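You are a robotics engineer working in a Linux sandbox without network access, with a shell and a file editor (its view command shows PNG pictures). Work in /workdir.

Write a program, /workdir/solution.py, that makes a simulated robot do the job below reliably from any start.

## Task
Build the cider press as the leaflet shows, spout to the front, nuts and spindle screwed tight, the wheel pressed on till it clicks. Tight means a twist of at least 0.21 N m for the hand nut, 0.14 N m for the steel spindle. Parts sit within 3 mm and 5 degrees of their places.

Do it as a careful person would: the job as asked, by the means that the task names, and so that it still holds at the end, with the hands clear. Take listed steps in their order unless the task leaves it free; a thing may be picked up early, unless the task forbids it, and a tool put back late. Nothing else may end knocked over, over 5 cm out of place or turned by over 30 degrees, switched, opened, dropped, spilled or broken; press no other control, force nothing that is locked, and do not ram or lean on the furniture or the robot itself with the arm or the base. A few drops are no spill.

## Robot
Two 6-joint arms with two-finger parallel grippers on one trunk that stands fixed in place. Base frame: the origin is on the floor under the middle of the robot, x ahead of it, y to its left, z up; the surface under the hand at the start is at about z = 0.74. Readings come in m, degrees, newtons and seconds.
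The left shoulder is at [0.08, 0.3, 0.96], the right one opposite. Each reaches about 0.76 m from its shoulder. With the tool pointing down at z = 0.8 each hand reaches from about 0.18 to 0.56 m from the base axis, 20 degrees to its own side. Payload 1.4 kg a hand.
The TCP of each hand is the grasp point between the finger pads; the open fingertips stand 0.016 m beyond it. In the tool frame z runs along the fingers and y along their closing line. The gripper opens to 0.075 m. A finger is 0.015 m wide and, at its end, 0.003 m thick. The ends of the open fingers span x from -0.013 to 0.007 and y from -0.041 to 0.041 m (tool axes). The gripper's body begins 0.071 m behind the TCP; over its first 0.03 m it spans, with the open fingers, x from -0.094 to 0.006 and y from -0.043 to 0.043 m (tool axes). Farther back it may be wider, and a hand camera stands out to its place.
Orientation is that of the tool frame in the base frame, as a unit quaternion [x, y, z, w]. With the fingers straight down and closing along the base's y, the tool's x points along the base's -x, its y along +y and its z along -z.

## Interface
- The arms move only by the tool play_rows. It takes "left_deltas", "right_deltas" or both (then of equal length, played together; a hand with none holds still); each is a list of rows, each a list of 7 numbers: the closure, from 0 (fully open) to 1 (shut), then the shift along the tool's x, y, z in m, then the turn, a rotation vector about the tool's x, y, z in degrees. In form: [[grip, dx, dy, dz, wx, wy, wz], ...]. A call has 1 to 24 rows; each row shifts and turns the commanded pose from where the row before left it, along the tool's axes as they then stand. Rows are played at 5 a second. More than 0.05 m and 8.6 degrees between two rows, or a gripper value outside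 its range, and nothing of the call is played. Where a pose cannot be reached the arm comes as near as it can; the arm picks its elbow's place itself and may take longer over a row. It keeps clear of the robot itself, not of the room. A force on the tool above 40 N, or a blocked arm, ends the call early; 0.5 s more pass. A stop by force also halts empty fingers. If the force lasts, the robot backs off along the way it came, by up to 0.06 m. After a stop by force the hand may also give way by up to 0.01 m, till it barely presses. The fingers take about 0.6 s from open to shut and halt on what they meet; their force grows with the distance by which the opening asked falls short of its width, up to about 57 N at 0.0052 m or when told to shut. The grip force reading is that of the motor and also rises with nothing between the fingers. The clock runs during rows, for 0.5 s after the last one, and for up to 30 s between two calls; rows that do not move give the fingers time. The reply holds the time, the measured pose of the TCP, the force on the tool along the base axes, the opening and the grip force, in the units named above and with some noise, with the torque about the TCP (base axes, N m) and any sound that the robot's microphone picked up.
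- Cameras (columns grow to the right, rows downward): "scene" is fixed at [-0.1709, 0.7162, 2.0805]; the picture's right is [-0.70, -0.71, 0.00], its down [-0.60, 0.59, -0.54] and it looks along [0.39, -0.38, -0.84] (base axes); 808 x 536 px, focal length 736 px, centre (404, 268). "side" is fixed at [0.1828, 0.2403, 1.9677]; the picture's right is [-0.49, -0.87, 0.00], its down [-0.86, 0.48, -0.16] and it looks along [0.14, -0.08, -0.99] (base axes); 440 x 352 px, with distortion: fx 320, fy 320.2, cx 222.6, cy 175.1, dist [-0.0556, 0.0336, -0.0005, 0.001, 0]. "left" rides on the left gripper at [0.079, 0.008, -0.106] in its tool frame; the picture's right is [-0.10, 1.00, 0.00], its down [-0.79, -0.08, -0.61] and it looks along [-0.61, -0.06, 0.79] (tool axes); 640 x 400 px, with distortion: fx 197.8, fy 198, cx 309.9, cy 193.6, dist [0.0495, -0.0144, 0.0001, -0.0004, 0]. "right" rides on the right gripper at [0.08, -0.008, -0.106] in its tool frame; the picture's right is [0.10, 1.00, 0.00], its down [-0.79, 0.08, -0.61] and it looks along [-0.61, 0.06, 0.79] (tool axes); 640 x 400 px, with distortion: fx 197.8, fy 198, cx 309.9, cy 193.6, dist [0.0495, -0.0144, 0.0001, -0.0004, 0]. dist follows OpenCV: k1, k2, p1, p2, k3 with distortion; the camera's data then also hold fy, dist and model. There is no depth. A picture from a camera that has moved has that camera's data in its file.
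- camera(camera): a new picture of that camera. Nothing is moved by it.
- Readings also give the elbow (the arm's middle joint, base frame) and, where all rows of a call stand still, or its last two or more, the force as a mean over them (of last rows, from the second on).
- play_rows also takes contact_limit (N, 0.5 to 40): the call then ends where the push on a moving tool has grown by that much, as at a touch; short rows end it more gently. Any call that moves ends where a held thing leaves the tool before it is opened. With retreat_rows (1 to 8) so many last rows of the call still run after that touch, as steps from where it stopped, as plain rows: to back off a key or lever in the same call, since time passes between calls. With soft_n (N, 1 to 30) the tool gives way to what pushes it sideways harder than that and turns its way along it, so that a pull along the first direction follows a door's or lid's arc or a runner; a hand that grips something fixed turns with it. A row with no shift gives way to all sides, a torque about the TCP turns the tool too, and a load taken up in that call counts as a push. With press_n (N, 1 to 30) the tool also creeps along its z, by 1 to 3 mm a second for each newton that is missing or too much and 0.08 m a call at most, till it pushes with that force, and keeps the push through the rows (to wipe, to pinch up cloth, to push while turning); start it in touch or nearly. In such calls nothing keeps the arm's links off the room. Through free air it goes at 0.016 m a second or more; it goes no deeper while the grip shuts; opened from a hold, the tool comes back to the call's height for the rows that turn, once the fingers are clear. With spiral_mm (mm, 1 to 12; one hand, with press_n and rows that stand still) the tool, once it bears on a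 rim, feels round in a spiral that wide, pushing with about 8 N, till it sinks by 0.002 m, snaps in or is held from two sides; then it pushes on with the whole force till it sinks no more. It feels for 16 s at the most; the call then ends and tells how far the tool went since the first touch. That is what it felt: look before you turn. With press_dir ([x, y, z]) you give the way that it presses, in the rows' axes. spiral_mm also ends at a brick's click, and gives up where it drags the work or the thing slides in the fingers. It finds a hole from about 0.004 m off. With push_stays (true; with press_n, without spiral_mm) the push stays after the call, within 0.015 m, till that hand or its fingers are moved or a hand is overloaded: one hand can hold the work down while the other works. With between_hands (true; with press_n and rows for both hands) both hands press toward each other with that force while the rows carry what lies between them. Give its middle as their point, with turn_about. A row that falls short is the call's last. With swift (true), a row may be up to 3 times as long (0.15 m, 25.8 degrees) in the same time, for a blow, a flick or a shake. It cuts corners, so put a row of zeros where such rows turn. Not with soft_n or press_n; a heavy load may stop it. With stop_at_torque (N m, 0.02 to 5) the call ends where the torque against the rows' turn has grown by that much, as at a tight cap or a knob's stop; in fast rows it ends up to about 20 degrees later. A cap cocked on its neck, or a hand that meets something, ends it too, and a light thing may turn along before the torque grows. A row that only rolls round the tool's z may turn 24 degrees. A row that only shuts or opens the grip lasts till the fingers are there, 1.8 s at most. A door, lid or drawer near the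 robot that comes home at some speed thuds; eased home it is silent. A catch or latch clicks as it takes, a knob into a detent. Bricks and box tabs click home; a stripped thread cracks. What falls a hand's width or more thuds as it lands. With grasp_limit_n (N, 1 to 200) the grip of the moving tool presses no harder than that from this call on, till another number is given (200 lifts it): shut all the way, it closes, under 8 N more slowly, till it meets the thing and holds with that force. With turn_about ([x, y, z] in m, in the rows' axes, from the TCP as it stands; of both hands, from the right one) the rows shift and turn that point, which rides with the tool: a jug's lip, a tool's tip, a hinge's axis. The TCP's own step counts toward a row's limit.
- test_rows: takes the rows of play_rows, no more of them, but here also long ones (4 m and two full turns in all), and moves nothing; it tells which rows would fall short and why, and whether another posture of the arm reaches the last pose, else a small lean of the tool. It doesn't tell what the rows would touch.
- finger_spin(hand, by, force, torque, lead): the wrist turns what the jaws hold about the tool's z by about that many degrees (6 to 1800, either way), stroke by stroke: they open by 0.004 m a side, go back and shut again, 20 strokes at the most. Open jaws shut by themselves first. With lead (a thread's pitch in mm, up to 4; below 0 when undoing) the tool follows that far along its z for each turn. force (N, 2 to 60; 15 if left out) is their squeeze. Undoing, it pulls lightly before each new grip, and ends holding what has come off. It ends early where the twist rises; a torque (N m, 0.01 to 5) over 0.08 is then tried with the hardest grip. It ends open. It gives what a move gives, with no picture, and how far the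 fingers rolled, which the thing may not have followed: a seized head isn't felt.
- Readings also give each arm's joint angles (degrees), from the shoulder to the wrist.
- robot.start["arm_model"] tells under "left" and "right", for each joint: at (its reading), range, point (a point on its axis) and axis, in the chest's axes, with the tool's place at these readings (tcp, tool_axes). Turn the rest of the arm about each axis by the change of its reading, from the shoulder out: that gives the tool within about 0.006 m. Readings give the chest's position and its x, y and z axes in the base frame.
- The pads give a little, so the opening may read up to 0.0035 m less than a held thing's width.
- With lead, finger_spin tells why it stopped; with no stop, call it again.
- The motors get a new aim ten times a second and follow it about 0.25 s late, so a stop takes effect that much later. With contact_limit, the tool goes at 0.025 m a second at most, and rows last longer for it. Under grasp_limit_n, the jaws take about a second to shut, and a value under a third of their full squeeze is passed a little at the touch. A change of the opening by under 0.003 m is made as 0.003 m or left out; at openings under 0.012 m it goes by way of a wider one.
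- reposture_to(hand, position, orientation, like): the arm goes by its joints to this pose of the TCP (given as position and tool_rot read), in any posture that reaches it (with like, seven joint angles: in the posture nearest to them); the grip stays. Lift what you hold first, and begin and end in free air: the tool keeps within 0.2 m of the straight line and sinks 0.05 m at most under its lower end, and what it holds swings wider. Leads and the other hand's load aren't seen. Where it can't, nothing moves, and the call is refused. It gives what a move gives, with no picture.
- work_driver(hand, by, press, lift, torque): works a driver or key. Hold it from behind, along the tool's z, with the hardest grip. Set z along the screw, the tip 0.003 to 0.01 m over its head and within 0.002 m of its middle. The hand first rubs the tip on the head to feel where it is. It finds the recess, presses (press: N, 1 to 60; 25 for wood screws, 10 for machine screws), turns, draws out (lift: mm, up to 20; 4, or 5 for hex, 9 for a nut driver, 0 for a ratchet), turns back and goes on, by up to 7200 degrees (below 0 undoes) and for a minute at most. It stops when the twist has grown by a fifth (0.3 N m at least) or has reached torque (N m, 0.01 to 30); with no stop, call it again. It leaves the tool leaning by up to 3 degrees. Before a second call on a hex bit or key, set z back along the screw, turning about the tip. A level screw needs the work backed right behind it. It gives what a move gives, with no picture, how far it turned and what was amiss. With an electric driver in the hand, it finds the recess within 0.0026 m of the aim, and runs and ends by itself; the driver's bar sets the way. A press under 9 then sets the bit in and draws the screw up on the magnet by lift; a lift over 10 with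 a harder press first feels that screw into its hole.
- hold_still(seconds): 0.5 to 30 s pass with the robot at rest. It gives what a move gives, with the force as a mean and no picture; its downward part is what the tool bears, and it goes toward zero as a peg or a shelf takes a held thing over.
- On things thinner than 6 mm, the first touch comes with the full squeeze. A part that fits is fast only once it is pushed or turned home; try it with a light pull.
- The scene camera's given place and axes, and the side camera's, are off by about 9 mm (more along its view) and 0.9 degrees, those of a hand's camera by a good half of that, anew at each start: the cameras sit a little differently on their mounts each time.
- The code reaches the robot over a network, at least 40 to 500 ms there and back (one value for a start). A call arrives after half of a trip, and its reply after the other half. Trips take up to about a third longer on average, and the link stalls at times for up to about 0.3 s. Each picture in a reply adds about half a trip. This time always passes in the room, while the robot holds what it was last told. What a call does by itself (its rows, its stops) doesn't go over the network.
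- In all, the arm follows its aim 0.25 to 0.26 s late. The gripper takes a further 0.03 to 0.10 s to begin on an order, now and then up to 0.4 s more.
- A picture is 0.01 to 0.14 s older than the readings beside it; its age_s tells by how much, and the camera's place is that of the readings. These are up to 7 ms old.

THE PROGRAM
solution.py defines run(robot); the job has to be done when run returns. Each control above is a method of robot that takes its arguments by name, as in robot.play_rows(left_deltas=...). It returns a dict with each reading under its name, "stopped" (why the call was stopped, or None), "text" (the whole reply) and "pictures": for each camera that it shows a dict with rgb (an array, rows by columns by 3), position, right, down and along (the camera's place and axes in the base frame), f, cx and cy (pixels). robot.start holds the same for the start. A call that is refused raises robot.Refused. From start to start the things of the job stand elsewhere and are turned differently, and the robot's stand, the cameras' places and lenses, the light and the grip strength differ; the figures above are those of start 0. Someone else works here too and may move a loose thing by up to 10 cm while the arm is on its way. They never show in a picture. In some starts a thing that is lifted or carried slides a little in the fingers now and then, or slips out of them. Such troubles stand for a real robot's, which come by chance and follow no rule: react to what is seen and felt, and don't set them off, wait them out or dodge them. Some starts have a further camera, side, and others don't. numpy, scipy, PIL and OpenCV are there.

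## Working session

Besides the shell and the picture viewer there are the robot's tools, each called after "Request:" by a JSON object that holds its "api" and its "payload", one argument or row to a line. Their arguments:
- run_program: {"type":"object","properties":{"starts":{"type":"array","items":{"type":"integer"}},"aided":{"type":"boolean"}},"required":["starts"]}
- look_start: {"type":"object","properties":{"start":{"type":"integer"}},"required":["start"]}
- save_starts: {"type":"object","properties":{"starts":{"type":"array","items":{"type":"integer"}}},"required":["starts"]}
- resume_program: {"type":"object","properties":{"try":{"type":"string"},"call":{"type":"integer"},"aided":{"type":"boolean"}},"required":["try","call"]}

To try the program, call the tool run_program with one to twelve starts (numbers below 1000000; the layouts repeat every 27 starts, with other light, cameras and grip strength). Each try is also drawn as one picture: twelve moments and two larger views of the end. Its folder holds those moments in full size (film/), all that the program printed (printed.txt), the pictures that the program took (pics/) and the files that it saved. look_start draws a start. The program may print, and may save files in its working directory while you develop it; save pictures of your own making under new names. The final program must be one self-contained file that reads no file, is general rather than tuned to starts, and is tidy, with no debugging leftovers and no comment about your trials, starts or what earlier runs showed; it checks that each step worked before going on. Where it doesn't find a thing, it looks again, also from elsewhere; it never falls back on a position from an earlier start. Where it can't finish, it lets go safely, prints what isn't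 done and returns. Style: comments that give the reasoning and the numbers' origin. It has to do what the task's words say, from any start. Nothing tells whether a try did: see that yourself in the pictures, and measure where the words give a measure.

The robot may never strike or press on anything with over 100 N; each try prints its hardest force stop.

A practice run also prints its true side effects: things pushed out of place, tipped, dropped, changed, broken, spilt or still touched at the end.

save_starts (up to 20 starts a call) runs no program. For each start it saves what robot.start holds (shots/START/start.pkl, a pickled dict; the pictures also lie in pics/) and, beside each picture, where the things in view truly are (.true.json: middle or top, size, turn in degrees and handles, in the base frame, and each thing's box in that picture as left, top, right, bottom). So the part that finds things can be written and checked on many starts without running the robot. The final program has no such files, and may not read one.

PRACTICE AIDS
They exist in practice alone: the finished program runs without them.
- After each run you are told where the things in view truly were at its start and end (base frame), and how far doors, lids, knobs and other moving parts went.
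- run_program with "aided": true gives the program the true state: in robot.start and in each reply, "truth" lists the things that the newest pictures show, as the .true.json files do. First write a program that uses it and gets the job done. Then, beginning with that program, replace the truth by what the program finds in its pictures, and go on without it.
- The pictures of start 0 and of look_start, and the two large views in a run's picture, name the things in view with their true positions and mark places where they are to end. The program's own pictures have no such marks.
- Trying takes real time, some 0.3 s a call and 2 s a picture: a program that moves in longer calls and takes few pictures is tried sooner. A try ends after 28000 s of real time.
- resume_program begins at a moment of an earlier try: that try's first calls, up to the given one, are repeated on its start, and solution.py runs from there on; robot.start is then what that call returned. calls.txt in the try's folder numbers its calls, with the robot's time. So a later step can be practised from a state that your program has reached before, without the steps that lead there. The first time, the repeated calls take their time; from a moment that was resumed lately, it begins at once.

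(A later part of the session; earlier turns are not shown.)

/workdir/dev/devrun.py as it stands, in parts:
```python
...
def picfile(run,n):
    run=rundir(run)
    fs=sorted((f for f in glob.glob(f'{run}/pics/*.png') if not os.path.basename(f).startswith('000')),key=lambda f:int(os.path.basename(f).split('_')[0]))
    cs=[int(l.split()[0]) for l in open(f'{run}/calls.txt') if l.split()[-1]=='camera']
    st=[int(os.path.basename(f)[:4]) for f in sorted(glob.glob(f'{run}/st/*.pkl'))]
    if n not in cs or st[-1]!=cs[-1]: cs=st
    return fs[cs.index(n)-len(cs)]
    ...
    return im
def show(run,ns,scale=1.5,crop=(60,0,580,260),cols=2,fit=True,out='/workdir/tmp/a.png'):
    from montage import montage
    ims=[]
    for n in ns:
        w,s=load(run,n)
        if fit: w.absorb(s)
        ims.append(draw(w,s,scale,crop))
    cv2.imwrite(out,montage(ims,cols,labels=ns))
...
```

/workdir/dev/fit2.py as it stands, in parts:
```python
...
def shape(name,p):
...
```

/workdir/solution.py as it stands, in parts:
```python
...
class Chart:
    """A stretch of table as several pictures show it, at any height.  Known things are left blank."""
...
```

Request:
{"api": "run_program", "payload": {
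  "starts": [271,274,277,280,282,284,286,287,288,289,291,293]
}}

```text
start 271: the program ran to its end; ended at 3449 s after 1742 calls; force stops 0; side effects: none; picture: runs/043_start271/film.png
truly, at the start (base frame, m): juice pan middle [0.39, 0.472, 0.752], turned -180.0 degrees; slotted ring middle [0.616, 0.4, 0.75], turned 115.0 degrees; oak stave middle [0.301, -0.063, 0.798], turned -94.0 degrees; oak stave middle [0.297, -0.116, 0.798], turned -94.0 degrees; oak stave middle [0.294, -0.17, 0.798], turned -94.0 degrees; oak stave middle [0.291, -0.224, 0.798], turned -94.0 degrees; oak stave middle [0.351, -0.066, 0.798], turned -94.0 degrees; oak stave middle [0.347, -0.12, 0.798], turned -94.0 degrees; oak stave middle [0.344, -0.174, 0.798], turned -94.0 degrees; oak stave middle [0.34, -0.227, 0.798], turned -94.0 degrees; top hoop middle [0.612, -0.133, 0.749], turned 143.0 degrees; wooden ram middle [0.596, -0.371, 0.798], turned -101.0 degrees; cross beam middle [0.288, 0.165, 0.751], turned -88.0 degrees; hand nut middle [0.289, 0.611, 0.749], turned -76.0 degrees; hand nut middle [0.344, 0.316, 0.749], turned -100.0 degrees; steel spindle middle [0.426, -0.43, 0.751], turned -23.0 degrees
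truly, at the end (base frame, m): juice pan middle [0.477, 0.15, 0.774], turned -90.0 degrees; slotted ring middle [0.494, 0.149, 0.776], turned 91.0 degrees; oak stave middle [0.434, 0.149, 0.82], turned -90.0 degrees; oak stave middle [0.536, 0.192, 0.82], turned -45.0 degrees; oak stave middle [0.537, 0.107, 0.82], turned 45.0 degrees; oak stave middle [0.452, 0.106, 0.82], turned -45.0 degrees; oak stave middle [0.451, 0.191, 0.82], turned 45.0 degrees; oak stave middle [0.554, 0.15, 0.82], turned -90.0 degrees; oak stave middle [0.494, 0.09, 0.82], turned 0.0 degrees; oak stave middle [0.493, 0.209, 0.82], turned 0.0 degrees; top hoop middle [0.495, 0.149, 0.867], turned -180.0 degrees; wooden ram middle [0.495, 0.148, 0.832], turned -53.0 degrees; cross beam middle [0.495, 0.15, 0.916], turned 90.0 degrees; hand nut middle [0.495, 0.028, 0.936], turned 156.0 degrees; hand nut middle [0.495, 0.272, 0.936], turned -88.0 degrees; steel spindle middle [0.495, 0.15, 0.93], turned -76.0 degrees
While fitting the beam: the beam cannot be brought to its place as it is held.
While fitting the spindle: the right arm was stopped: stopped in row 21 (right hand): the held thing left the tool; the commanded pose is now the measured one.
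The cider press is built.

start 274: the program ran to its end; ended at 3274 s after 1672 calls; force stops 0; side effects: none; picture: runs/043_start274/film.png
truly, at the start (base frame, m): juice pan middle [0.49, 0.372, 0.752], turned -180.0 degrees; slotted ring middle [0.707, 0.417, 0.75], turned -95.0 degrees; oak stave middle [0.418, -0.197, 0.798], turned -86.0 degrees; oak stave middle [0.422, -0.25, 0.798], turned -86.0 degrees; oak stave middle [0.425, -0.304, 0.798], turned -86.0 degrees; oak stave middle [0.429, -0.358, 0.798], turned -86.0 degrees; oak stave middle [0.468, -0.193, 0.798], turned -86.0 degrees; oak stave middle [0.472, -0.247, 0.798], turned -86.0 degrees; oak stave middle [0.475, -0.301, 0.798], turned -86.0 degrees; oak stave middle [0.479, -0.355, 0.798], turned -86.0 degrees; top hoop middle [0.622, -0.238, 0.749], turned 136.0 degrees; wooden ram middle [0.624, -0.448, 0.798], turned -40.0 degrees; cross beam middle [0.433, 0.04, 0.751], turned -89.0 degrees; hand nut middle [0.4, 0.489, 0.749], turned -70.0 degrees; hand nut middle [0.407, 0.219, 0.749], turned -91.0 degrees; steel spindle middle [0.508, -0.485, 0.751], turned -105.0 degrees
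truly, at the end (base frame, m): juice pan middle [0.578, 0.05, 0.774], turned -90.0 degrees; slotted ring middle [0.594, 0.051, 0.776], turned -136.0 degrees; oak stave middle [0.636, 0.008, 0.82], turned -136.0 degrees; oak stave middle [0.595, 0.111, 0.82], turned -1.0 degrees; oak stave middle [0.551, 0.008, 0.82], turned -46.0 degrees; oak stave middle [0.654, 0.05, 0.82], turned -91.0 degrees; oak stave middle [0.593, -0.01, 0.82], turned -1.0 degrees; oak stave middle [0.534, 0.052, 0.82], turned -90.0 degrees; oak stave middle [0.637, 0.092, 0.82], turned -46.0 degrees; top hoop middle [0.594, 0.05, 0.867], turned 89.0 degrees; wooden ram middle [0.594, 0.051, 0.832], turned 18.0 degrees; cross beam middle [0.595, 0.05, 0.916], turned 90.0 degrees; hand nut middle [0.595, 0.172, 0.936], turned -113.0 degrees; hand nut middle [0.595, -0.072, 0.936], turned -159.0 degrees; steel spindle middle [0.595, 0.05, 0.93], turned -144.0 degrees; hand wheel middle [0.595, 0.05, 0.968], turned -143.0 degrees
The cider press is built.

start 277: the program ran to its end; ended at 3109 s after 1622 calls; force stops 0; side effects: none; picture: runs/043_start277/film.png
truly, at the start (base frame, m): juice pan middle [0.44, 0.472, 0.752], turned -180.0 degrees; slotted ring middle [0.649, 0.441, 0.75], turned 19.0 degrees; oak stave middle [0.384, -0.039, 0.798], turned -103.0 degrees; oak stave middle [0.371, -0.092, 0.798], turned -103.0 degrees; oak stave middle [0.359, -0.144, 0.798], turned -103.0 degrees; oak stave middle [0.346, -0.197, 0.798], turned -103.0 degrees; oak stave middle [0.433, -0.051, 0.798], turned -103.0 degrees; oak stave middle [0.42, -0.103, 0.798], turned -103.0 degrees; oak stave middle [0.407, -0.156, 0.798], turned -103.0 degrees;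 oak stave middle [0.395, -0.208, 0.798], turned -103.0 degrees; top hoop middle [0.614, -0.125, 0.749], turned 4.0 degrees; wooden ram middle [0.631, -0.278, 0.798], turned -77.0 degrees; cross beam middle [0.373, 0.154, 0.751], turned -81.0 degrees; hand nut middle [0.377, 0.593, 0.749], turned -60.0 degrees; hand nut middle [0.358, 0.328, 0.749], turned -88.0 degrees; steel spindle middle [0.523, -0.412, 0.751], turned -39.0 degrees
truly, at the end (base frame, m): juice pan middle [0.528, 0.15, 0.774], turned -90.0 degrees; slotted ring middle [0.545, 0.149, 0.776], turned 1.0 degrees; oak stave middle [0.544, 0.209, 0.82], turned 1.0 degrees; oak stave middle [0.503, 0.106, 0.82], turned -44.0 degrees; oak stave middle [0.587, 0.192, 0.82], turned -44.0 degrees; oak stave middle [0.546, 0.089, 0.82], turned 1.0 degrees; oak stave middle [0.485, 0.148, 0.82], turned -89.0 degrees; oak stave middle [0.605, 0.15, 0.82], turned -89.0 degrees; oak stave middle [0.588, 0.107, 0.82], turned -134.0 degrees; oak stave middle [0.502, 0.191, 0.82], turned -134.0 degrees; top hoop middle [0.545, 0.15, 0.867], turned 1.0 degrees; wooden ram middle [0.546, 0.15, 0.832], turned -40.0 degrees; cross beam middle [0.545, 0.15, 0.916], turned -90.0 degrees; hand nut middle [0.545, 0.028, 0.936], turned -163.0 degrees; hand nut middle [0.545, 0.272, 0.936], turned 171.0 degrees; steel spindle middle [0.545, 0.15, 0.93], turned -135.0 degrees
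The cider press is built.

start 280: the program ran to its end; ended at 3945 s after 1883 calls; force stops 0; side effects: none; picture: runs/043_start280/film.png
truly, at the start (base frame, m): juice pan middle [0.536, 0.317, 0.752], turned -179.0 degrees; slotted ring middle [0.741, 0.289, 0.75], turned -98.0 degrees; oak stave middle [0.446, -0.243, 0.798], turned -87.0 degrees; oak stave middle [0.448, -0.297, 0.798], turned -87.0 degrees; oak stave middle [0.451, -0.351, 0.798], turned -87.0 degrees; oak stave middle [0.453, -0.405, 0.798], turned -87.0 degrees; oak stave middle [0.496, -0.241, 0.798], turned -87.0 degrees; oak stave middle [0.498, -0.295, 0.798], turned -87.0 degrees; oak stave middle [0.501, -0.349, 0.798], turned -87.0 degrees; oak stave middle [0.503, -0.403, 0.798], turned -87.0 degrees; top hoop middle [0.706, -0.29, 0.749], turned 170.0 degrees; wooden ram middle [0.714, -0.463, 0.798], turned -140.0 degrees; cross beam middle [0.471, -0.055, 0.751], turned 78.0 degrees; hand nut middle [0.483, 0.479, 0.749], turned -115.0 degrees; hand nut middle [0.465, 0.132, 0.749], turned 132.0 degrees; steel spindle middle [0.484, -0.571, 0.751], turned 22.0 degrees
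truly, at the end (base frame, m): juice pan middle [0.628, 0.0, 0.774], turned -89.0 degrees; slotted ring middle [0.644, 0.0, 0.776], turned -134.0 degrees; oak stave middle [0.642, 0.059, 0.82], turned 1.0 degrees; oak stave middle [0.601, 0.041, 0.82], turned 46.0 degrees; oak stave middle [0.687, -0.042, 0.82], turned 46.0 degrees; oak stave middle [0.646, -0.06, 0.82], turned 1.0 degrees; oak stave middle [0.584, -0.002, 0.82], turned -89.0 degrees; oak stave middle [0.704, 0.001, 0.82], turned -89.0 degrees; oak stave middle [0.603, -0.044, 0.82], turned -44.0 degrees; oak stave middle [0.686, 0.043, 0.82], turned -44.0 degrees; top hoop middle [0.644, 0.0, 0.867], turned -134.0 degrees; wooden ram middle [0.646, 0.0, 0.832], turned -92.0 degrees; cross beam middle [0.645, -0.001, 0.916], turned 90.0 degrees; hand nut middle [0.645, 0.122, 0.936], turned -167.0 degrees; hand nut middle [0.645, -0.122, 0.936], turned 57.0 degrees; steel spindle middle [0.645, -0.001, 0.93], turned -154.0 degrees
While fitting the beam: the left arm was stopped: stopped in row 19 (left hand): the arm was blocked; the commanded pose is now the measured one.
While fitting the beam: the left arm was stopped: stopped in row 19 (left hand): the arm was blocked; the commanded pose is now the measured one.
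While fitting the beam: the left arm was stopped: stopped in row 8 (left hand): the arm was blocked; the commanded pose is now the measured one.
While fitting the beam: the left arm was stopped: stopped in row 9 (left hand): the arm was blocked; the commanded pose is now the measured one.
While fitting the wheel: the right arm was stopped: stopped in row 14 (right hand): the arm was blocked; the commanded pose is now the measured one.
The cider press is built.

start 282: the program ran to its end; ended at 1608 s after 704 calls; force stops 0; side effects: none; picture: runs/043_start282/film.png
truly, at the start (base frame, m): juice pan middle [0.49, 0.422, 0.752], turned -180.0 degrees; slotted ring middle [0.696, 0.368, 0.75], turned -92.0 degrees; oak stave middle [0.457, -0.107, 0.798], turned -90.0 degrees; oak stave middle [0.458, -0.161, 0.798], turned -90.0 degrees; oak stave middle [0.458, -0.215, 0.798], turned -90.0 degrees; oak stave middle [0.458, -0.269, 0.798], turned -90.0 degrees; oak stave middle [0.507, -0.107, 0.798], turned -90.0 degrees; oak stave middle [0.508, -0.161, 0.798], turned -90.0 degrees; oak stave middle [0.508, -0.215, 0.798], turned -90.0 degrees; oak stave middle [0.508, -0.269, 0.798], turned -90.0 degrees; top hoop middle [0.78, -0.117, 0.749], turned -141.0 degrees; wooden ram middle [0.618, -0.385, 0.798], turned -72.0 degrees; cross beam middle [0.412, 0.086, 0.751], turned -99.0 degrees; hand nut middle [0.469, 0.577, 0.749], turned -58.0 degrees; hand nut middle [0.438, 0.265, 0.749], turned -71.0 degrees; steel spindle middle [0.402, -0.355, 0.751], turned 123.0 degrees
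truly, at the end (base frame, m): juice pan middle [0.577, 0.101, 0.774], turned -90.0 degrees; slotted ring middle [0.593, 0.101, 0.776], turned -135.0 degrees; oak stave middle [0.457, -0.107, 0.798], turned -90.0 degrees; oak stave middle [0.457, -0.162, 0.798], turned -90.0 degrees; oak stave middle [0.458, -0.215, 0.798], turned -90.0 degrees; oak stave middle [0.458, -0.269, 0.798], turned -90.0 degrees; oak stave middle [0.635, 0.059, 0.82], turned -134.0 degrees; oak stave middle [0.508, -0.161, 0.798], turned -90.0 degrees; oak stave middle [0.508, -0.215, 0.798], turned -90.0 degrees; oak stave middle [0.508, -0.269, 0.798], turned -90.0 degrees; top hoop middle [0.78, -0.117, 0.749], turned -141.0 degrees; wooden ram middle [0.618, -0.385, 0.798], turned -72.0 degrees; cross beam middle [0.412, 0.086, 0.751], turned -99.0 degrees; hand nut middle [0.469, 0.577, 0.749], turned -58.0 degrees; hand nut middle [0.438, 0.265, 0.749], turned -71.0 degrees; steel spindle middle [0.402, -0.355, 0.751], turned 123.0 degrees
While fitting the stave: the left arm was stopped: stopped in row 6 (left hand): the held thing left the tool; the commanded pose is now the measured one.
While fitting the stave: the stave was not found.
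While fitting the stave: the stave was not found.
While fitting the stave: the stave was not found.
While fitting the stave: the stave was not found.
While fitting the stave: the stave was not found.
While fitting the stave: the stave was not found.
While fitting the stave: the stave was not found.
While fitting the stave: the stave was not found.
While fitting the stave: the stave was not found.
While fitting the stave: the stave was not found.
Given up: the stave was not found.  Not done: stave, stave, stave, stave, stave, stave, stave, hoop, ram, beam, nut, nut, spindle, wheel.

start 284: the program crashed; ended at 3822 s after 1979 calls; force stops 0; side effects: none; picture: runs/043_start284/film.png
truly, at the start (base frame, m): juice pan middle [0.54, 0.372, 0.752], turned -180.0 degrees; slotted ring middle [0.743, 0.349, 0.75], turned 12.0 degrees; oak stave middle [0.47, -0.184, 0.798], turned -90.0 degrees; oak stave middle [0.47, -0.238, 0.798], turned -90.0 degrees; oak stave middle [0.47, -0.292, 0.798], turned -90.0 degrees; oak stave middle [0.47, -0.346, 0.798], turned -90.0 degrees; oak stave middle [0.52, -0.184, 0.798], turned -90.0 degrees; oak stave middle [0.52, -0.238, 0.798], turned -90.0 degrees; oak stave middle [0.52, -0.292, 0.798], turned -90.0 degrees; oak stave middle [0.52, -0.346, 0.798], turned -90.0 degrees; top hoop middle [0.652, -0.23, 0.749], turned 88.0 degrees; wooden ram middle [0.69, -0.424, 0.798], turned -15.0 degrees; cross beam middle [0.473, 0.007, 0.751], turned 71.0 degrees; hand nut middle [0.472, 0.511, 0.749], turned -80.0 degrees; hand nut middle [0.502, 0.208, 0.749], turned -117.0 degrees; steel spindle middle [0.416, -0.359, 0.751], turned -51.0 degrees
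truly, at the end (base frame, m): juice pan middle [0.629, 0.051, 0.774], turned -90.0 degrees; slotted ring middle [0.645, 0.051, 0.776], turned 0.0 degrees; oak stave middle [0.687, 0.008, 0.82], turned -135.0 degrees; oak stave middle [0.645, 0.111, 0.82], turned 0.0 degrees; oak stave middle [0.602, 0.009, 0.82], turned -46.0 degrees; oak stave middle [0.585, 0.051, 0.82], turned -90.0 degrees; oak stave middle [0.644, -0.009, 0.82], turned 180.0 degrees; oak stave middle [0.603, 0.093, 0.82], turned -135.0 degrees; oak stave middle [0.687, 0.093, 0.82], turned -45.0 degrees; oak stave middle [0.705, 0.05, 0.82], turned -90.0 degrees; top hoop middle [0.645, 0.051, 0.867], turned 45.0 degrees; wooden ram middle [0.644, 0.05, 0.832], turned 28.0 degrees; cross beam middle [0.645, 0.051, 0.916], turned 90.0 degrees; hand nut middle [0.645, 0.172, 0.936], turned -163.0 degrees; hand nut middle [0.645, -0.072, 0.936], turned -171.0 degrees; steel spindle middle [0.645, 0.051, 0.93], turned 155.0 degrees
ight hand): the arm was blocked; the commanded pose is now the measured one.
While fitting the wheel: the right arm was stopped: stopped in row 12 (right hand): the arm was blocked; the commanded pose is now the measured one.
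While fitting the wheel: the right arm was stopped: stopped in row 12 (right hand): the arm was blocked; the commanded pose is now the measured one.
While fitting the wheel: the right arm was stopped: stopped in row 12 (right hand): the arm was blocked; the commanded pose is now the measured one.
While fitting the wheel: the right arm was stopped: stopped in row 12 (right hand): the arm was blocked; the commanded pose is now the measured one.
While fitting the wheel: the right arm was stopped: stopped in row 12 (right hand): the arm was blocked; the commanded pose is now the measured one.
While fitting the wheel: the right arm was stopped: stopped in row 12 (right hand): the arm was blocked; the commanded pose is now the measured one.
While fitting the wheel: the right arm was stopped: stopped in row 12 (right hand): the arm was blocked; the commanded pose is now the measured one.
Traceback (most recent call last):
  File "solution.py", line 2717, in run
    builder.build()
    ~~~~~~~~~~~~~^^
  File "solution.py", line 2691, in build
    self.look_for_strays()
    ~~~~~~~~~~~~~~~~~~~~^^
  File "solution.py", line 2681, in look_for_strays
    self.find(thing)
    ~~~~~~~~~^^^^^^^
  File "solution.py", line 1832, in find
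    guesses = chart.likely(kind, kind.rests, known, self.rng)[:2]
              ~~~~~~~~~~~~^^^^^^^^^^^^^^^^^^^^^^^^^^^^^^^^^^^
  File "solution.py", line 1487, in likely
    for pose in itertools.islice(self.ranking(kind, rests, known), 20 if kind is SPINDLE else 8):
                ~~~~~~~~~~~~~~~~^^^^^^^^^^^^^^^^^^^^^^^^^^^^^^^^^^^^^^^^^^^^^^^^^^^^^^^^^^^^^^^^
  File "solution.py", line 1445, in ranking
    for yaw, score in zip(yaws, self.scores(sought.shape, rest, yaws)):
                      ~~~^^^^^^^^^^^^^^^^^^^^^^^^^^^^^^^^^^^^^^^^^^^^^
  File "solution.py", line 1424, in scores
    layers = self.level(shape.stuff[0], point[2])[:, rim + i:i - rim, rim + j:j - rim]
             ~~~~~~~~~~~~~~~~~~~~~~~~~~~~~~~~~~~~^^^^^^^^^^^^^^^^^^^^^^^^^^^^^^^^^^^^^
TypeError: 'float' object is not subscriptable

start 286: the program ran to its end; ended at 2509 s after 1311 calls; force stops 0; side effects: none; picture: runs/043_start286/film.png
truly, at the start (base frame, m): juice pan middle [0.49, 0.372, 0.752], turned -180.0 degrees; slotted ring middle [0.696, 0.303, 0.75], turned 71.0 degrees; oak stave middle [0.42, -0.184, 0.798], turned -90.0 degrees; oak stave middle [0.42, -0.238, 0.798], turned -90.0 degrees; oak stave middle [0.42, -0.292, 0.798], turned -90.0 degrees; oak stave middle [0.42, -0.346, 0.798], turned -90.0 degrees; oak stave middle [0.47, -0.184, 0.798], turned -90.0 degrees; oak stave middle [0.47, -0.238, 0.798], turned -90.0 degrees; oak stave middle [0.47, -0.292, 0.798], turned -90.0 degrees; oak stave middle [0.47, -0.346, 0.798], turned -90.0 degrees; top hoop middle [0.693, -0.226, 0.749], turned -69.0 degrees; wooden ram middle [0.661, -0.457, 0.798], turned -40.0 degrees; cross beam middle [0.415, -0.004, 0.751], turned -71.0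 degrees; hand nut middle [0.409, 0.478, 0.749], turned -80.0 degrees; hand nut middle [0.44, 0.195, 0.749], turned -67.0 degrees; steel spindle middle [0.349, -0.388, 0.746], turned -146.0 degrees
truly, at the end (base frame, m): juice pan middle [0.578, 0.05, 0.774], turned -90.0 degrees; slotted ring middle [0.594, 0.05, 0.776], turned 45.0 degrees; oak stave middle [0.637, 0.008, 0.82], turned -135.0 degrees; oak stave middle [0.594, 0.11, 0.82], turned 0.0 degrees; oak stave middle [0.552, 0.007, 0.82], turned -45.0 degrees; oak stave middle [0.551, 0.092, 0.82], turned 45.0 degrees; oak stave middle [0.534, 0.05, 0.82], turned -90.0 degrees; oak stave middle [0.654, 0.05, 0.82], turned -90.0 degrees; oak stave middle [0.594, -0.01, 0.82], turned -180.0 degrees; oak stave middle [0.637, 0.092, 0.82], turned -45.0 degrees; top hoop middle [0.595, 0.05, 0.867], turned -45.0 degrees; wooden ram middle [0.595, 0.05, 0.832], turned 4.0 degrees; cross beam middle [0.595, 0.051, 0.916], turned -90.0 degrees; hand nut middle [0.595, 0.172, 0.936], turned -117.0 degrees; hand nut middle [0.595, -0.072, 0.936], turned -113.0 degrees; steel spindle middle [0.349, -0.388, 0.746], turned -146.0 degrees
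While fitting the spindle: the spindle is out of reach.
While fitting the spindle: the spindle is out of reach.
While fitting the spindle: the spindle is out of reach.
While fitting the spindle: the spindle is out of reach.
Given up: the spindle is out of reach.  Not done: spindle, wheel.

start 287: the program ran to its end; ended at 3274 s after 1648 calls; force stops 0; side effects: none; picture: runs/043_start287/film.png
truly, at the start (base frame, m): juice pan middle [0.39, 0.422, 0.752], turned -180.0 degrees; slotted ring middle [0.606, 0.411, 0.75], turned 36.0 degrees; oak stave middle [0.311, -0.117, 0.798], turned -85.0 degrees; oak stave middle [0.315, -0.17, 0.798], turned -85.0 degrees; oak stave middle [0.319, -0.224, 0.798], turned -85.0 degrees; oak stave middle [0.324, -0.278, 0.798], turned -85.0 degrees; oak stave middle [0.361, -0.113, 0.798], turned -85.0 degrees; oak stave middle [0.365, -0.166, 0.798], turned -85.0 degrees; oak stave middle [0.369, -0.22, 0.798], turned -85.0 degrees; oak stave middle [0.374, -0.274, 0.798], turned -85.0 degrees; top hoop middle [0.587, -0.158, 0.749], turned -3.0 degrees; wooden ram middle [0.632, -0.318, 0.798], turned -63.0 degrees; cross beam middle [0.342, 0.082, 0.751], turned -87.0 degrees; hand nut middle [0.352, 0.566, 0.749], turned -106.0 degrees; hand nut middle [0.317, 0.275, 0.749], turned -92.0 degrees; steel spindle middle [0.402, -0.435, 0.751], turned -110.0 degrees
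truly, at the end (base frame, m): juice pan middle [0.478, 0.1, 0.774], turned -90.0 degrees; slotted ring middle [0.494, 0.101, 0.776], turned 0.0 degrees; oak stave middle [0.494, 0.161, 0.82], turned 0.0 degrees; oak stave middle [0.536, 0.144, 0.82], turned -45.0 degrees; oak stave middle [0.452, 0.143, 0.82], turned 45.0 degrees; oak stave middle [0.434, 0.101, 0.82], turned -90.0 degrees; oak stave middle [0.554, 0.101, 0.82], turned -90.0 degrees; oak stave middle [0.452, 0.058, 0.82], turned -45.0 degrees; oak stave middle [0.537, 0.059, 0.82], turned -135.0 degrees; oak stave middle [0.494, 0.041, 0.82], turned -180.0 degrees; top hoop middle [0.494, 0.101, 0.867], turned 0.0 degrees; wooden ram middle [0.495, 0.101, 0.832], turned -17.0 degrees; cross beam middle [0.495, 0.101, 0.916], turned 90.0 degrees; hand nut middle [0.495, -0.022, 0.936], turned -171.0 degrees; hand nut middle [0.495, 0.222, 0.936], turned 159.0 degrees; steel spindle middle [0.495, 0.101, 0.93], turned 167.0 degrees
The cider press is built.

start 288: the program ran to its end; ended at 3002 s after 1556 calls; force stops 0; side effects: none; picture: runs/043_start288/film.png
truly, at the start (base frame, m): juice pan middle [0.49, 0.472, 0.752], turned -180.0 degrees; slotted ring middle [0.687, 0.44, 0.75], turned 90.0 degrees; oak stave middle [0.403, -0.047, 0.798], turned -93.0 degrees; oak stave middle [0.401, -0.1, 0.798], turned -93.0 degrees; oak stave middle [0.398, -0.154, 0.798], turned -93.0 degrees; oak stave middle [0.395, -0.208, 0.798], turned -93.0 degrees; oak stave middle [0.453, -0.049, 0.798], turned -93.0 degrees; oak stave middle [0.45, -0.103, 0.798], turned -93.0 degrees; oak stave middle [0.448, -0.157, 0.798], turned -93.0 degrees; oak stave middle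 [0.445, -0.211, 0.798], turned -93.0 degrees; top hoop middle [0.695, -0.196, 0.749], turned -141.0 degrees; wooden ram middle [0.597, -0.398, 0.798], turned -102.0 degrees; cross beam middle [0.437, 0.141, 0.751], turned -95.0 degrees; hand nut middle [0.444, 0.589, 0.749], turned -51.0 degrees; hand nut middle [0.391, 0.318, 0.749], turned -83.0 degrees; steel spindle middle [0.482, -0.435, 0.751], turned -49.0 degrees
truly, at the end (base frame, m): juice pan middle [0.579, 0.15, 0.774], turned -90.0 degrees; slotted ring middle [0.595, 0.15, 0.776], turned 45.0 degrees; oak stave middle [0.594, 0.209, 0.82], turned 0.0 degrees; oak stave middle [0.637, 0.192, 0.82], turned -45.0 degrees; oak stave middle [0.534, 0.149, 0.82], turned -90.0 degrees; oak stave middle [0.654, 0.15, 0.82], turned -90.0 degrees; oak stave middle [0.552, 0.192, 0.82], turned 45.0 degrees; oak stave middle [0.552, 0.107, 0.82], turned -45.0 degrees; oak stave middle [0.637, 0.107, 0.82], turned -135.0 degrees; oak stave middle [0.595, 0.089, 0.82], turned -180.0 degrees; top hoop middle [0.595, 0.15, 0.867], turned 45.0 degrees; wooden ram middle [0.595, 0.15, 0.832], turned -40.0 degrees; cross beam middle [0.595, 0.15, 0.916], turned 90.0 degrees; hand nut middle [0.595, 0.028, 0.936], turned -124.0 degrees; hand nut middle [0.595, 0.272, 0.936], turned -50.0 degrees; steel spindle middle [0.73, 0.174, 0.761], turned 57.0 degrees
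While fitting the ring: the fingers closed to 0 mm on the ring.
While fitting the ram: the right arm was stopped: stopped in row 6 (right hand): the held thing left the tool; the commanded pose is now the measured one.
While fitting the spindle: the right arm was stopped: stopped in row 16 (right hand): the held thing left the tool; the commanded pose is now the measured one.
While fitting the spindle: the spindle was not found.
While fitting the spindle: the spindle is out of reach.
While fitting the spindle: the spindle is out of reach.
While fitting the spindle: the spindle is out of reach.
Given up: the spindle is out of reach.  Not done: spindle, wheel.

start 289: the program ran to its end; ended at 3465 s after 1571 calls; force stops 0; side effects: none; picture: runs/043_start289/film.png
truly, at the start (base frame, m): juice pan middle [0.39, 0.372, 0.752], turned -180.0 degrees; slotted ring middle [0.6, 0.328, 0.75], turned -156.0 degrees; oak stave middle [0.315, -0.193, 0.798], turned -79.0 degrees; oak stave middle [0.325, -0.246, 0.798], turned -79.0 degrees; oak stave middle [0.335, -0.299, 0.798], turned -79.0 degrees; oak stave middle [0.345, -0.353, 0.798], turned -79.0 degrees; oak stave middle [0.364, -0.184, 0.798], turned -79.0 degrees; oak stave middle [0.374, -0.237, 0.798], turned -79.0 degrees; oak stave middle [0.384, -0.29, 0.798], turned -79.0 degrees; oak stave middle [0.394, -0.343, 0.798], turned -79.0 degrees; top hoop middle [0.704, -0.15, 0.749], turned -100.0 degrees; wooden ram middle [0.53, -0.448, 0.798], turned 161.0 degrees; cross beam middle [0.316, 0.025, 0.751], turned 103.0 degrees; hand nut middle [0.317, 0.501, 0.749], turned -72.0 degrees; hand nut middle [0.356, 0.21, 0.749], turned -114.0 degrees; steel spindle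 middle [0.342, -0.512, 0.751], turned 144.0 degrees
truly, at the end (base frame, m): juice pan middle [0.479, 0.052, 0.774], turned -90.0 degrees; slotted ring middle [0.495, 0.051, 0.776], turned -180.0 degrees; oak stave middle [0.537, 0.094, 0.82], turned -45.0 degrees; oak stave middle [0.495, 0.111, 0.82], turned 0.0 degrees; oak stave middle [0.435, 0.051, 0.82], turned 90.0 degrees; oak stave middle [0.538, 0.009, 0.82], turned 45.0 degrees; oak stave middle [0.555, 0.051, 0.82], turned -90.0 degrees; oak stave middle [0.453, 0.008, 0.82], turned -45.0 degrees; oak stave middle [0.496, -0.009, 0.82], turned 0.0 degrees; oak stave middle [0.453, 0.093, 0.82], turned 45.0 degrees; top hoop middle [0.495, 0.051, 0.867], turned -90.0 degrees; wooden ram middle [0.496, 0.051, 0.832], turned -134.0 degrees; cross beam middle [0.495, 0.049, 0.916], turned 90.0 degrees; hand nut middle [0.495, 0.172, 0.936], turned -152.0 degrees; hand nut middle [0.495, -0.072, 0.936], turned -151.0 degrees; steel spindle middle [0.495, 0.049, 0.93], turned -134.0 degrees
The cider press is built.

start 291: the program ran to its end; ended at 2966 s after 1655 calls; force stops 1, the hardest at 40 N; side effects: none; picture: runs/043_start291/film.png
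truly, at the start (base frame, m): juice pan middle [0.49, 0.422, 0.752], turned -180.0 degrees; slotted ring middle [0.689, 0.402, 0.75], turned -171.0 degrees; oak stave middle [0.403, -0.117, 0.798], turned -84.0 degrees; oak stave middle [0.409, -0.17, 0.798], turned -84.0 degrees; oak stave middle [0.414, -0.224, 0.798], turned -84.0 degrees; oak stave middle [0.419, -0.278, 0.798], turned -84.0 degrees; oak stave middle [0.453, -0.112, 0.798], turned -84.0 degrees; oak stave middle [0.458, -0.166, 0.798], turned -84.0 degrees; oak stave middle [0.464, -0.219, 0.798], turned -84.0 degrees; oak stave middle [0.469, -0.273, 0.798], turned -84.0 degrees; top hoop middle [0.617, -0.152, 0.749], turned 138.0 degrees; wooden ram middle [0.637, -0.377, 0.798], turned -80.0 degrees; cross beam middle [0.434, 0.077, 0.751], turned -85.0 degrees; hand nut middle [0.419, 0.537, 0.749], turned -116.0 degrees; hand nut middle [0.397, 0.261, 0.749], turned -66.0 degrees; steel spindle middle [0.538, -0.476, 0.751], turned -170.0 degrees
truly, at the end (base frame, m): juice pan middle [0.579, 0.1, 0.774], turned -90.0 degrees; slotted ring middle [0.596, 0.101, 0.776], turned -179.0 degrees; oak stave middle [0.655, 0.101, 0.82], turned -89.0 degrees; oak stave middle [0.637, 0.143, 0.82], turned -44.0 degrees; oak stave middle [0.536, 0.1, 0.82], turned -89.0 degrees; oak stave middle [0.554, 0.057, 0.82], turned -44.0 degrees; oak stave middle [0.639, 0.059, 0.82], turned -134.0 degrees; oak stave middle [0.595, 0.16, 0.82], turned 1.0 degrees; oak stave middle [0.553, 0.142, 0.82], turned 46.0 degrees; oak stave middle [0.597, 0.041, 0.82], turned 1.0 degrees; top hoop middle [0.595, 0.1, 0.867], turned 91.0 degrees; wooden ram middle [0.594, 0.101, 0.832], turned -31.0 degrees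; cross beam middle [0.595, 0.099, 0.916], turned 90.0 degrees; hand nut middle [0.595, 0.222, 0.936], turned 157.0 degrees; hand nut middle [0.595, -0.022, 0.936], turned -168.0 degrees; steel spindle middle [0.595, 0.099, 0.93], turned -180.0 degrees
While fitting the ring: the left arm was stopped: stopped in row 2 (left hand): the force on the tool passed its limit at 40 N (the readings are from after the stop); the commanded pose is now the measured one.
The cider press is built.

start 293: the program ran to its end; ended at 3567 s after 1705 calls; force stops 0; side effects: none; picture: runs/043_start293/film.png
truly, at the start (base frame, m): juice pan middle [0.49, 0.322, 0.752], turned -180.0 degrees; slotted ring middle [0.69, 0.269, 0.75], turned -8.0 degrees; oak stave middle [0.414, -0.223, 0.798], turned -97.0 degrees; oak stave middle [0.408, -0.277, 0.798], turned -97.0 degrees; oak stave middle [0.401, -0.33, 0.798], turned -97.0 degrees; oak stave middle [0.395, -0.384, 0.798], turned -97.0 degrees; oak stave middle [0.464, -0.229, 0.798], turned -97.0 degrees; oak stave middle [0.458, -0.283, 0.798], turned -97.0 degrees; oak stave middle [0.451, -0.336, 0.798], turned -97.0 degrees; oak stave middle [0.444, -0.39, 0.798], turned -97.0 degrees; top hoop middle [0.71, -0.257, 0.749], turned -165.0 degrees; wooden ram middle [0.653, -0.498, 0.798], turned 110.0 degrees; cross beam middle [0.393, 0.003, 0.751], turned -92.0 degrees; hand nut middle [0.42, 0.438, 0.749], turned -106.0 degrees; hand nut middle [0.421, 0.179, 0.749], turned -82.0 degrees; steel spindle middle [0.459, -0.572, 0.751], turned 148.0 degrees
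truly, at the end (base frame, m): juice pan middle [0.58, 0.0, 0.774], turned -89.0 degrees; slotted ring middle [0.596, 0.0, 0.776], turned -44.0 degrees; oak stave middle [0.594, 0.06, 0.82], turned 1.0 degrees; oak stave middle [0.555, -0.043, 0.82], turned -44.0 degrees; oak stave middle [0.598, -0.06, 0.82], turned -178.0 degrees; oak stave middle [0.553, 0.042, 0.82], turned 46.0 degrees; oak stave middle [0.638, 0.043, 0.82], turned -43.0 degrees; oak stave middle [0.64, -0.041, 0.82], turned -134.0 degrees; oak stave middle [0.656, 0.002, 0.82], turned -88.0 degrees; oak stave middle [0.536, -0.001, 0.82], turned 91.0 degrees; top hoop middle [0.596, 0.0, 0.867], turned -133.0 degrees; wooden ram middle [0.595, 0.0, 0.832], turned 159.0 degrees; cross beam middle [0.595, 0.001, 0.916], turned -90.0 degrees; hand nut middle [0.595, 0.122, 0.936], turned 158.0 degrees; hand nut middle [0.595, -0.122, 0.936], turned -162.0 degrees; steel spindle middle [0.595, 0.001, 0.93], turned 179.0 degrees
While fitting the wheel: the left arm was stopped: stopped in row 9 (left hand): the held thing left the tool; the commanded pose is now the measured one.
The cider press is built.
```

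```bash
cd /workdir
cat runs/043_start284/printed.txt | head -14 | cut -c1-150; for s in 282 284 286 288; do ls runs/043_start$s/pics | grep -c png; done; sed -n 1385,1500p solution.py
```

```text
While fitting the pan: the pan is not where it was.
While fitting the wheel: the right arm was stopped: stopped in row 12 (right hand): the arm was blocked; the commanded pose is now the measured one.
While fitting the wheel: the right arm was stopped: stopped in row 12 (right hand): the arm was blocked; the commanded pose is now the measured one.
While fitting the wheel: the right arm was stopped: stopped in row 12 (right hand): the arm was blocked; the commanded pose is now the measured one.
While fitting the wheel: the right arm was stopped: stopped in row 12 (right hand): the arm was blocked; the commanded pose is now the measured one.
While fitting the wheel: the right arm was stopped: stopped in row 12 (right hand): the arm was blocked; the commanded pose is now the measured one.
While fitting the wheel: the right arm was stopped: stopped in row 12 (right hand): the arm was blocked; the commanded pose is now the measured one.
While fitting the wheel: the right arm was stopped: stopped in row 12 (right hand): the arm was blocked; the commanded pose is now the measured one.
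While fitting the wheel: the right arm was stopped: stopped in row 12 (right hand): the arm was blocked; the commanded pose is now the measured one.
While fitting the wheel: the right arm was stopped: stopped in row 12 (right hand): the arm was blocked; the commanded pose is now the measured one.
Traceback (most recent call last):
179
408
260
317
    return pose


class Chart:
    """A stretch of table as several pictures show it, at any height.  Known things are left blank."""

    def __init__(self, shots, known, middle, half):
        self.x, self.y = (np.arange(middle[k] - half[k] - RIM, middle[k] + half[k] + RIM, CELL) for k in (0, 1))
        self.shots, self.levels = shots, {}
        self.sources = [(shot.picture, shot.picture.uncovered(known + shot.aim())) for shot in shots]

    def level(self, stuff, height):
        """At this height: how much each cell looks like the stuff, and the edges there as a doubled angle."""
        height = round(height / 0.005) * 0.005 if height < 0.035 else round(height / 0.015) * 0.015
        if (stuff, height) not in self.levels:
            sums, total = 0, 0.15
            x, y = np.meshgrid(self.x[::4], self.y[::4], indexing="ij")
            for picture, uncovered in self.sources:
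                seen = apply(inverse(picture.pose), np.stack([x, y, np.full(x.shape, TABLE_Z + height)], -1))
                coarse = np.dstack([picture.pixels(seen), (0.3 / size(seen)) ** 3 * (seen[..., 2] > 0.05)])
                fine = cv2.warpAffine(coarse.astype(np.float32), np.eye(2, 3) * 4, (len(self.y), len(self.x)))
                weight = fine[..., 2] * picture.inside(fine[..., :2]) * picture.sample(fine[..., :2], uncovered)
                look = picture.sample(fine[..., :2], picture.likeness(stuff))
                along_x, along_y = (cv2.Sobel(look, -1, k, 1 - k) / 4 for k in (0, 1))
                square = along_x ** 2 + along_y ** 2
                edges = np.stack([along_x ** 2 - along_y ** 2, 2 * along_x * along_y]) / (square + 0.08)
                sums = sums + weight * np.vstack([[square / (square + 0.15) if stuff == STEEL else look], edges])
                total = total + weight
            self.levels[stuff, height] = sums / total
        return self.levels[stuff, height]

    def scores(self, shape, rest, yaws):
        """For each yaw, how well a shape that lies in this way matches with its origin at each cell."""
        brink, within, beside = pattern(shape, rest)
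        rim = int(RIM / CELL)
        for yaw in yaws:
            score = 0
            for points, share in ((brink, None), (within, 1), (beside, -1)):
                for point, (i, j) in zip(points, np.round(apply(turn_z(yaw), points[:, :3])[:, :2] / CELL).astype(int)):
                    layers = self.level(shape.stuff[0], point[2])[:, rim + i:i - rim, rim + j:j - rim]
                    if share is None:
                        angle = np.radians(2 * (point[3] + yaw))
                        score += layers[1] * float(np.cos(angle) / len(points))
                        score += layers[2] * float(np.sin(angle) / len(points))
                    else:
                        score += layers[0] * (share / len(points))
            yield score

    def ranking(self, kind, rests, known):
        """Poses at which a kind of thing may lie, the best match first, off the places that known things take up."""
        rim = int(RIM / CELL)
        cells = np.stack(np.meshgrid(self.x, self.y, TABLE_Z, indexing="ij"), -1)[:, :, 0]
        props = gaps_to(cells.reshape(-1, 3) + 0.005 * UP, known, 0.01).reshape(cells.shape[:2]) < 0.01
        cells, sought, poses = cells[rim:-rim, rim:-rim], BOWL if kind is PAN else kind, []
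        left, which = -np.inf, 0
        for rest in rests:
            period = 360 / sought.turns if rest[2, 2] > 0.99 else 360
            # From one yaw to the next the thing's far end moves by about three cells.
            count = 1 if period <= 360 / ROUND else int(np.ceil(period * kind.shape.radius / 0.5))
            yaws = np.arange(count) * period / count
            for yaw, score in zip(yaws, self.scores(sought.shape, rest, yaws)):
                poses.append(turn_z(yaw) @ rest)
                if kind is SPINDLE and rest is not kind.rests[0]:
                    # It can lean so steeply only with its collar on something.
                    i, j = np.round(apply(poses[-1], kind.grips[0].pose[:3, 3])[:2] / CELL).astype(int)
                    score = score - ~props[rim + i:i - rim, rim + j:j - rim]
                left, which = np.maximum(left, score), np.where(score > left, len(poses) - 1, which)
        middles = cells + apply(np.array(poses), [kind.shape.middle])[which, 0] * [1, 1, 0]
        for shape, pose in known:
            left -= (np.abs(apply(inverse(pose), middles) - shape.middle) < 0.7 * shape.half)[..., :2].all(-1) \
                * (size(middles - apply(pose, shape.middle)) < shape.radius + 0.03) * (shape is not BASE.shape)
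        while True:
            cell = np.unravel_index(left.argmax(), left.shape)
            pose = poses[which[cell]]
            if kind is PAN:
                # The spout is too small a part of the pan to be matched with the rest.
                yaws = np.arange(0, 360, 3)
                pose = turn_z(yaws[np.argmax([spout[cell] for spout in self.scores(SPOUT.shape, kind.rests[0], yaws)])])
            pose = moved(pose, cells[cell])
            yield propped(kind.shape, pose, known) if kind is SPINDLE else pose
            left = left - (size(middles - middles[cell]) < 0.012 + 0.1 * kind.shape.radius)

    def try_out(self, kind, pose, known, rng):
        """Fit a guess to the edges in the nearest pictures: the share of its outline that they bear out, and the pose."""
        middle = apply(pose, kind.shape.middle)
        carry = carry_step(inverse(pose) @ shift(*middle)) * spread_of(pose)
        cov, error, borne, points = carry @ carry.T, 25 * FIT_ERROR, 0, 20
        shots = [shot for shot in self.shots if shot.picture.inside(shot.picture.pixels(apply(inverse(shot.picture.pose), middle)))]
        shots = sorted(shots, key=lambda shot: size(shot.picture.pose[:3, 3] - middle))[:6]
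        for k, shot in enumerate(2 * shots):
            match = Match(shot.picture, [(kind.shape, pose)] + known + shot.aim(), 0, 1.5 * cov + error, rng)
            if match.share > 0.35:
                gain = match.gain(cov, np.eye(6), error)
                pose, cov = pose @ from_step(gain @ match.pull), cov - gain @ match.firm @ cov
            if k >= len(shots):
                borne, points = borne + match.share * match.points, points + match.points
        sunk = gaps_to(apply(pose, kind.shape.cloud), known, 0.001).min() < -0.005
        return borne / points * (not sunk), pose

    def likely(self, kind, rests, known, rng):
        """Where a kind of thing may lie: pairs of share and pose, the best first.  The chart alone is easily misled."""
        guesses, least = [], 4 if len(rests) > 1 else 1
        for pose in itertools.islice(self.ranking(kind, rests, known), 20 if kind is SPINDLE else 8):
            guesses.append(self.try_out(kind, pose, known, rng))
            if len(guesses) >= least and max(share for share, _ in guesses) > 0.75:
                break
        return sorted(guesses, key=lambda guess: -guess[0])

# --------------------------------------------------------------------------------------
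# Keeping clear: of the table, the things, the other arm and the robot's own stand.
# --------------------------------------------------------------------------------------

STAND_FRONT = 0.13


def clearance(arm, joints, opening, scene, extra=0.0, carried=None):
```

View /workdir/runs/043_start282/film.png

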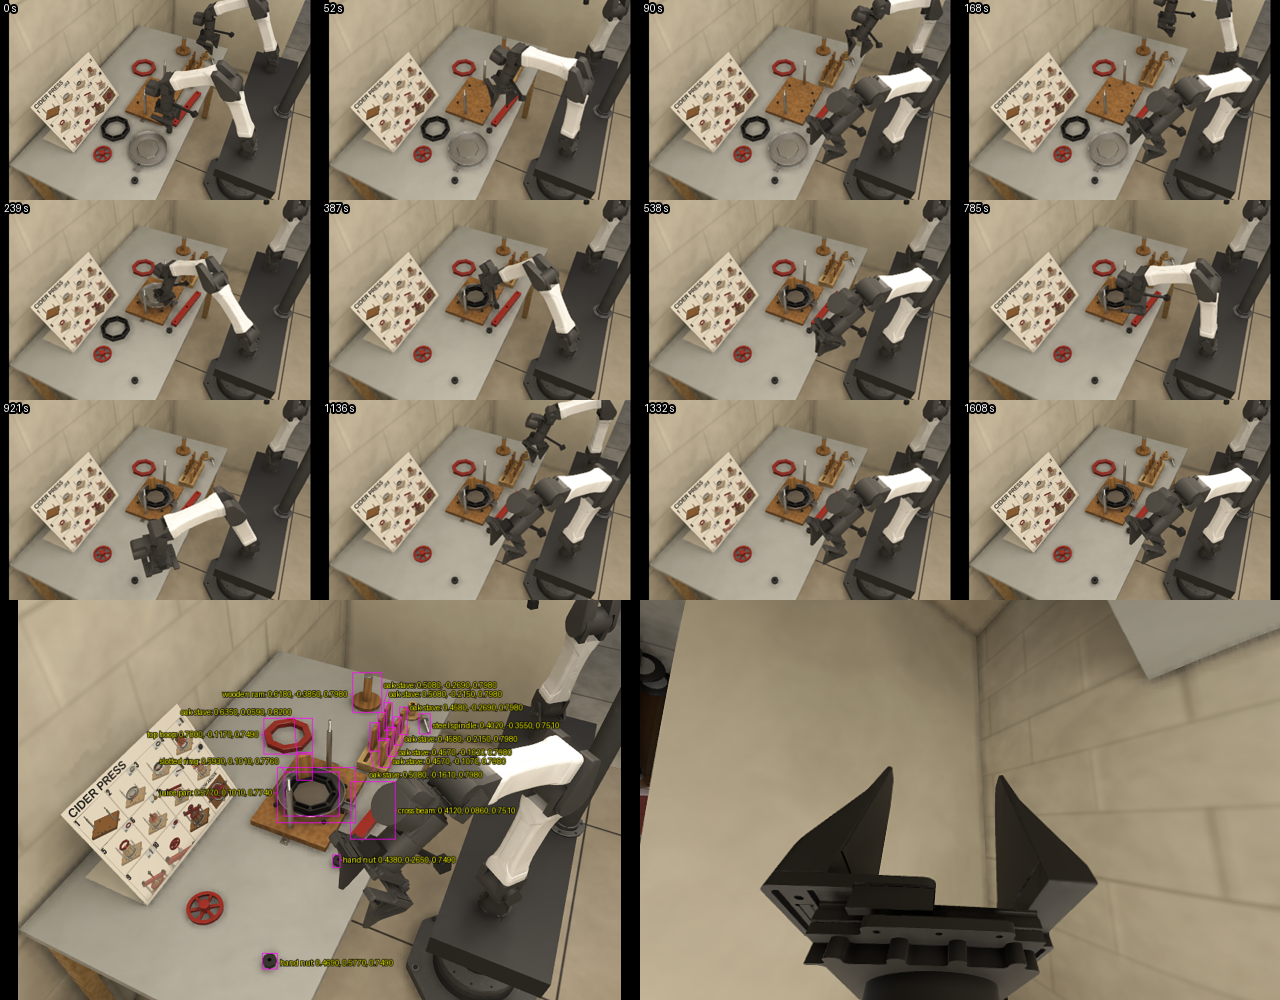

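```bash
cd /workdir; stat -c '%y %n' runs/043_start271/solution.py runs/043_start2{71,80,84,93}/film.png | cut -c12-19,36-; tail -90 runs/043_start284/calls.txt | awk '{printf "%s:%s:%s ", $1,$2,substr($4,1,4)}'; echo; ls runs/043_start284/pics | grep png | tail -3; cat > dev/mont.py <<'E'
"""mont.py RUN i j k ... (picture numbers, negative from the end) -> tmp/a.png"""
import sys,glob,os,cv2,numpy as np
run=sorted(glob.glob('/workdir/runs/'+sys.argv[1]+'*'))[-1]
fs=sorted((f for f in glob.glob(run+'/pics/*.png') if not os.path.basename(f).startswith('000')),key=lambda f:int(os.path.basename(f).split('_')[0]))
cs=[l.split()[0] for l in open(run+'/calls.txt') if l.split()[-1]=='camera']
ims=[]
for a in sys.argv[2:]:
    k=cs.index(a[1:]) if a[0]=='c' else int(a);im=cv2.imread(fs[k]);im=np.clip((im/np.percentile(im,92))**.8*225,0,255).astype(np.uint8)
    cv2.putText(im,'%d c%s %s'%(k%len(fs),cs[k],os.path.basename(fs[k]).split('_')[1][0]),(5,20),0,.7,(255,0,255),2);ims.append(im)
n=2 if len(ims)<=4 else 3
while len(ims)%n: ims.append(ims[0]*0)
m=np.vstack([np.hstack(ims[i:i+n]) for i in range(0,len(ims),n)]);s=min(1,1400/m.shape[1]);cv2.imwrite('/workdir/tmp/a.png',cv2.resize(m,None,fx=s,fy=s,interpolation=cv2.INTER_AREA))
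E
python dev/mont.py 043_start284 -24 -20 -16 -12 -8 -6 -4 -2 -1
```

```text
18:19:56 runs/043_start271/solution.py
00:00:00 runs/043_start271/film.png
00:00:00 runs/043_start280/film.png
00:00:00 runs/043_start284/film.png
00:00:00 runs/043_start293/film.png
1890:3633.6:repo 1891:3636.1:play 1892:3638.7:repo 1893:3640.2:play 1894:3640.4:came 1895:3641.6:repo 1896:3646.1:play 1897:3646.2:came 1898:3647.4:repo 1899:3652.0:play 1900:3652.1:came 1901:3653.9:play 1902:3655.4:play 1903:3656.8:play 1904:3657.0:came 1905:3658.7:play 1906:3658.9:came 1907:3661.3:play 1908:3663.3:play 1909:3663.5:came 1910:3669.0:play 1911:3674.1:play 1912:3675.2:play 1913:3675.4:came 1914:3680.9:play 1915:3686.2:play 1916:3689.2:play 1917:3690.1:repo 1918:3691.8:hold 1919:3693.4:hold 1920:3694.3:repo 1921:3696.8:play 1922:3699.4:repo 1923:3700.9:play 1924:3701.1:came 1925:3702.3:repo 1926:3706.6:play 1927:3706.8:came 1928:3707.9:repo 1929:3712.2:play 1930:3712.4:came 1931:3714.2:play 1932:3715.6:play 1933:3715.8:came 1934:3718.2:play 1935:3720.3:play 1936:3720.4:came 1937:3724.6:play 1938:3728.5:play 1939:3732.3:play 1940:3733.4:play 1941:3733.6:came 1942:3739.2:play 1943:3744.4:play 1944:3747.4:play 1945:3748.3:repo 1946:3750.0:hold 1947:3751.6:hold 1948:3752.5:repo 1949:3755.0:play 1950:3757.2:repo 1951:3758.8:play 1952:3758.9:came 1953:3760.0:repo 1954:3764.6:play 1955:3764.8:came 1956:3766.0:repo 1957:3770.5:play 1958:3770.7:came 1959:3772.5:play 1960:3772.6:came 1961:3775.0:play 1962:3777.1:play 1963:3777.2:came 1964:3782.8:play 1965:3787.9:play 1966:3789.0:play 1967:3789.1:came 1968:3794.6:play 1969:3799.9:play 1970:3803.0:play 1971:3803.9:repo 1972:3805.6:hold 1973:3807.2:hold 1974:3808.1:repo 1975:3809.6:play 1976:3812.7:play 1977:3815.3:play 1978:3816.1:repo 1979:3821.5:play 
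976_right.png
982_right.png
990_right.png
```

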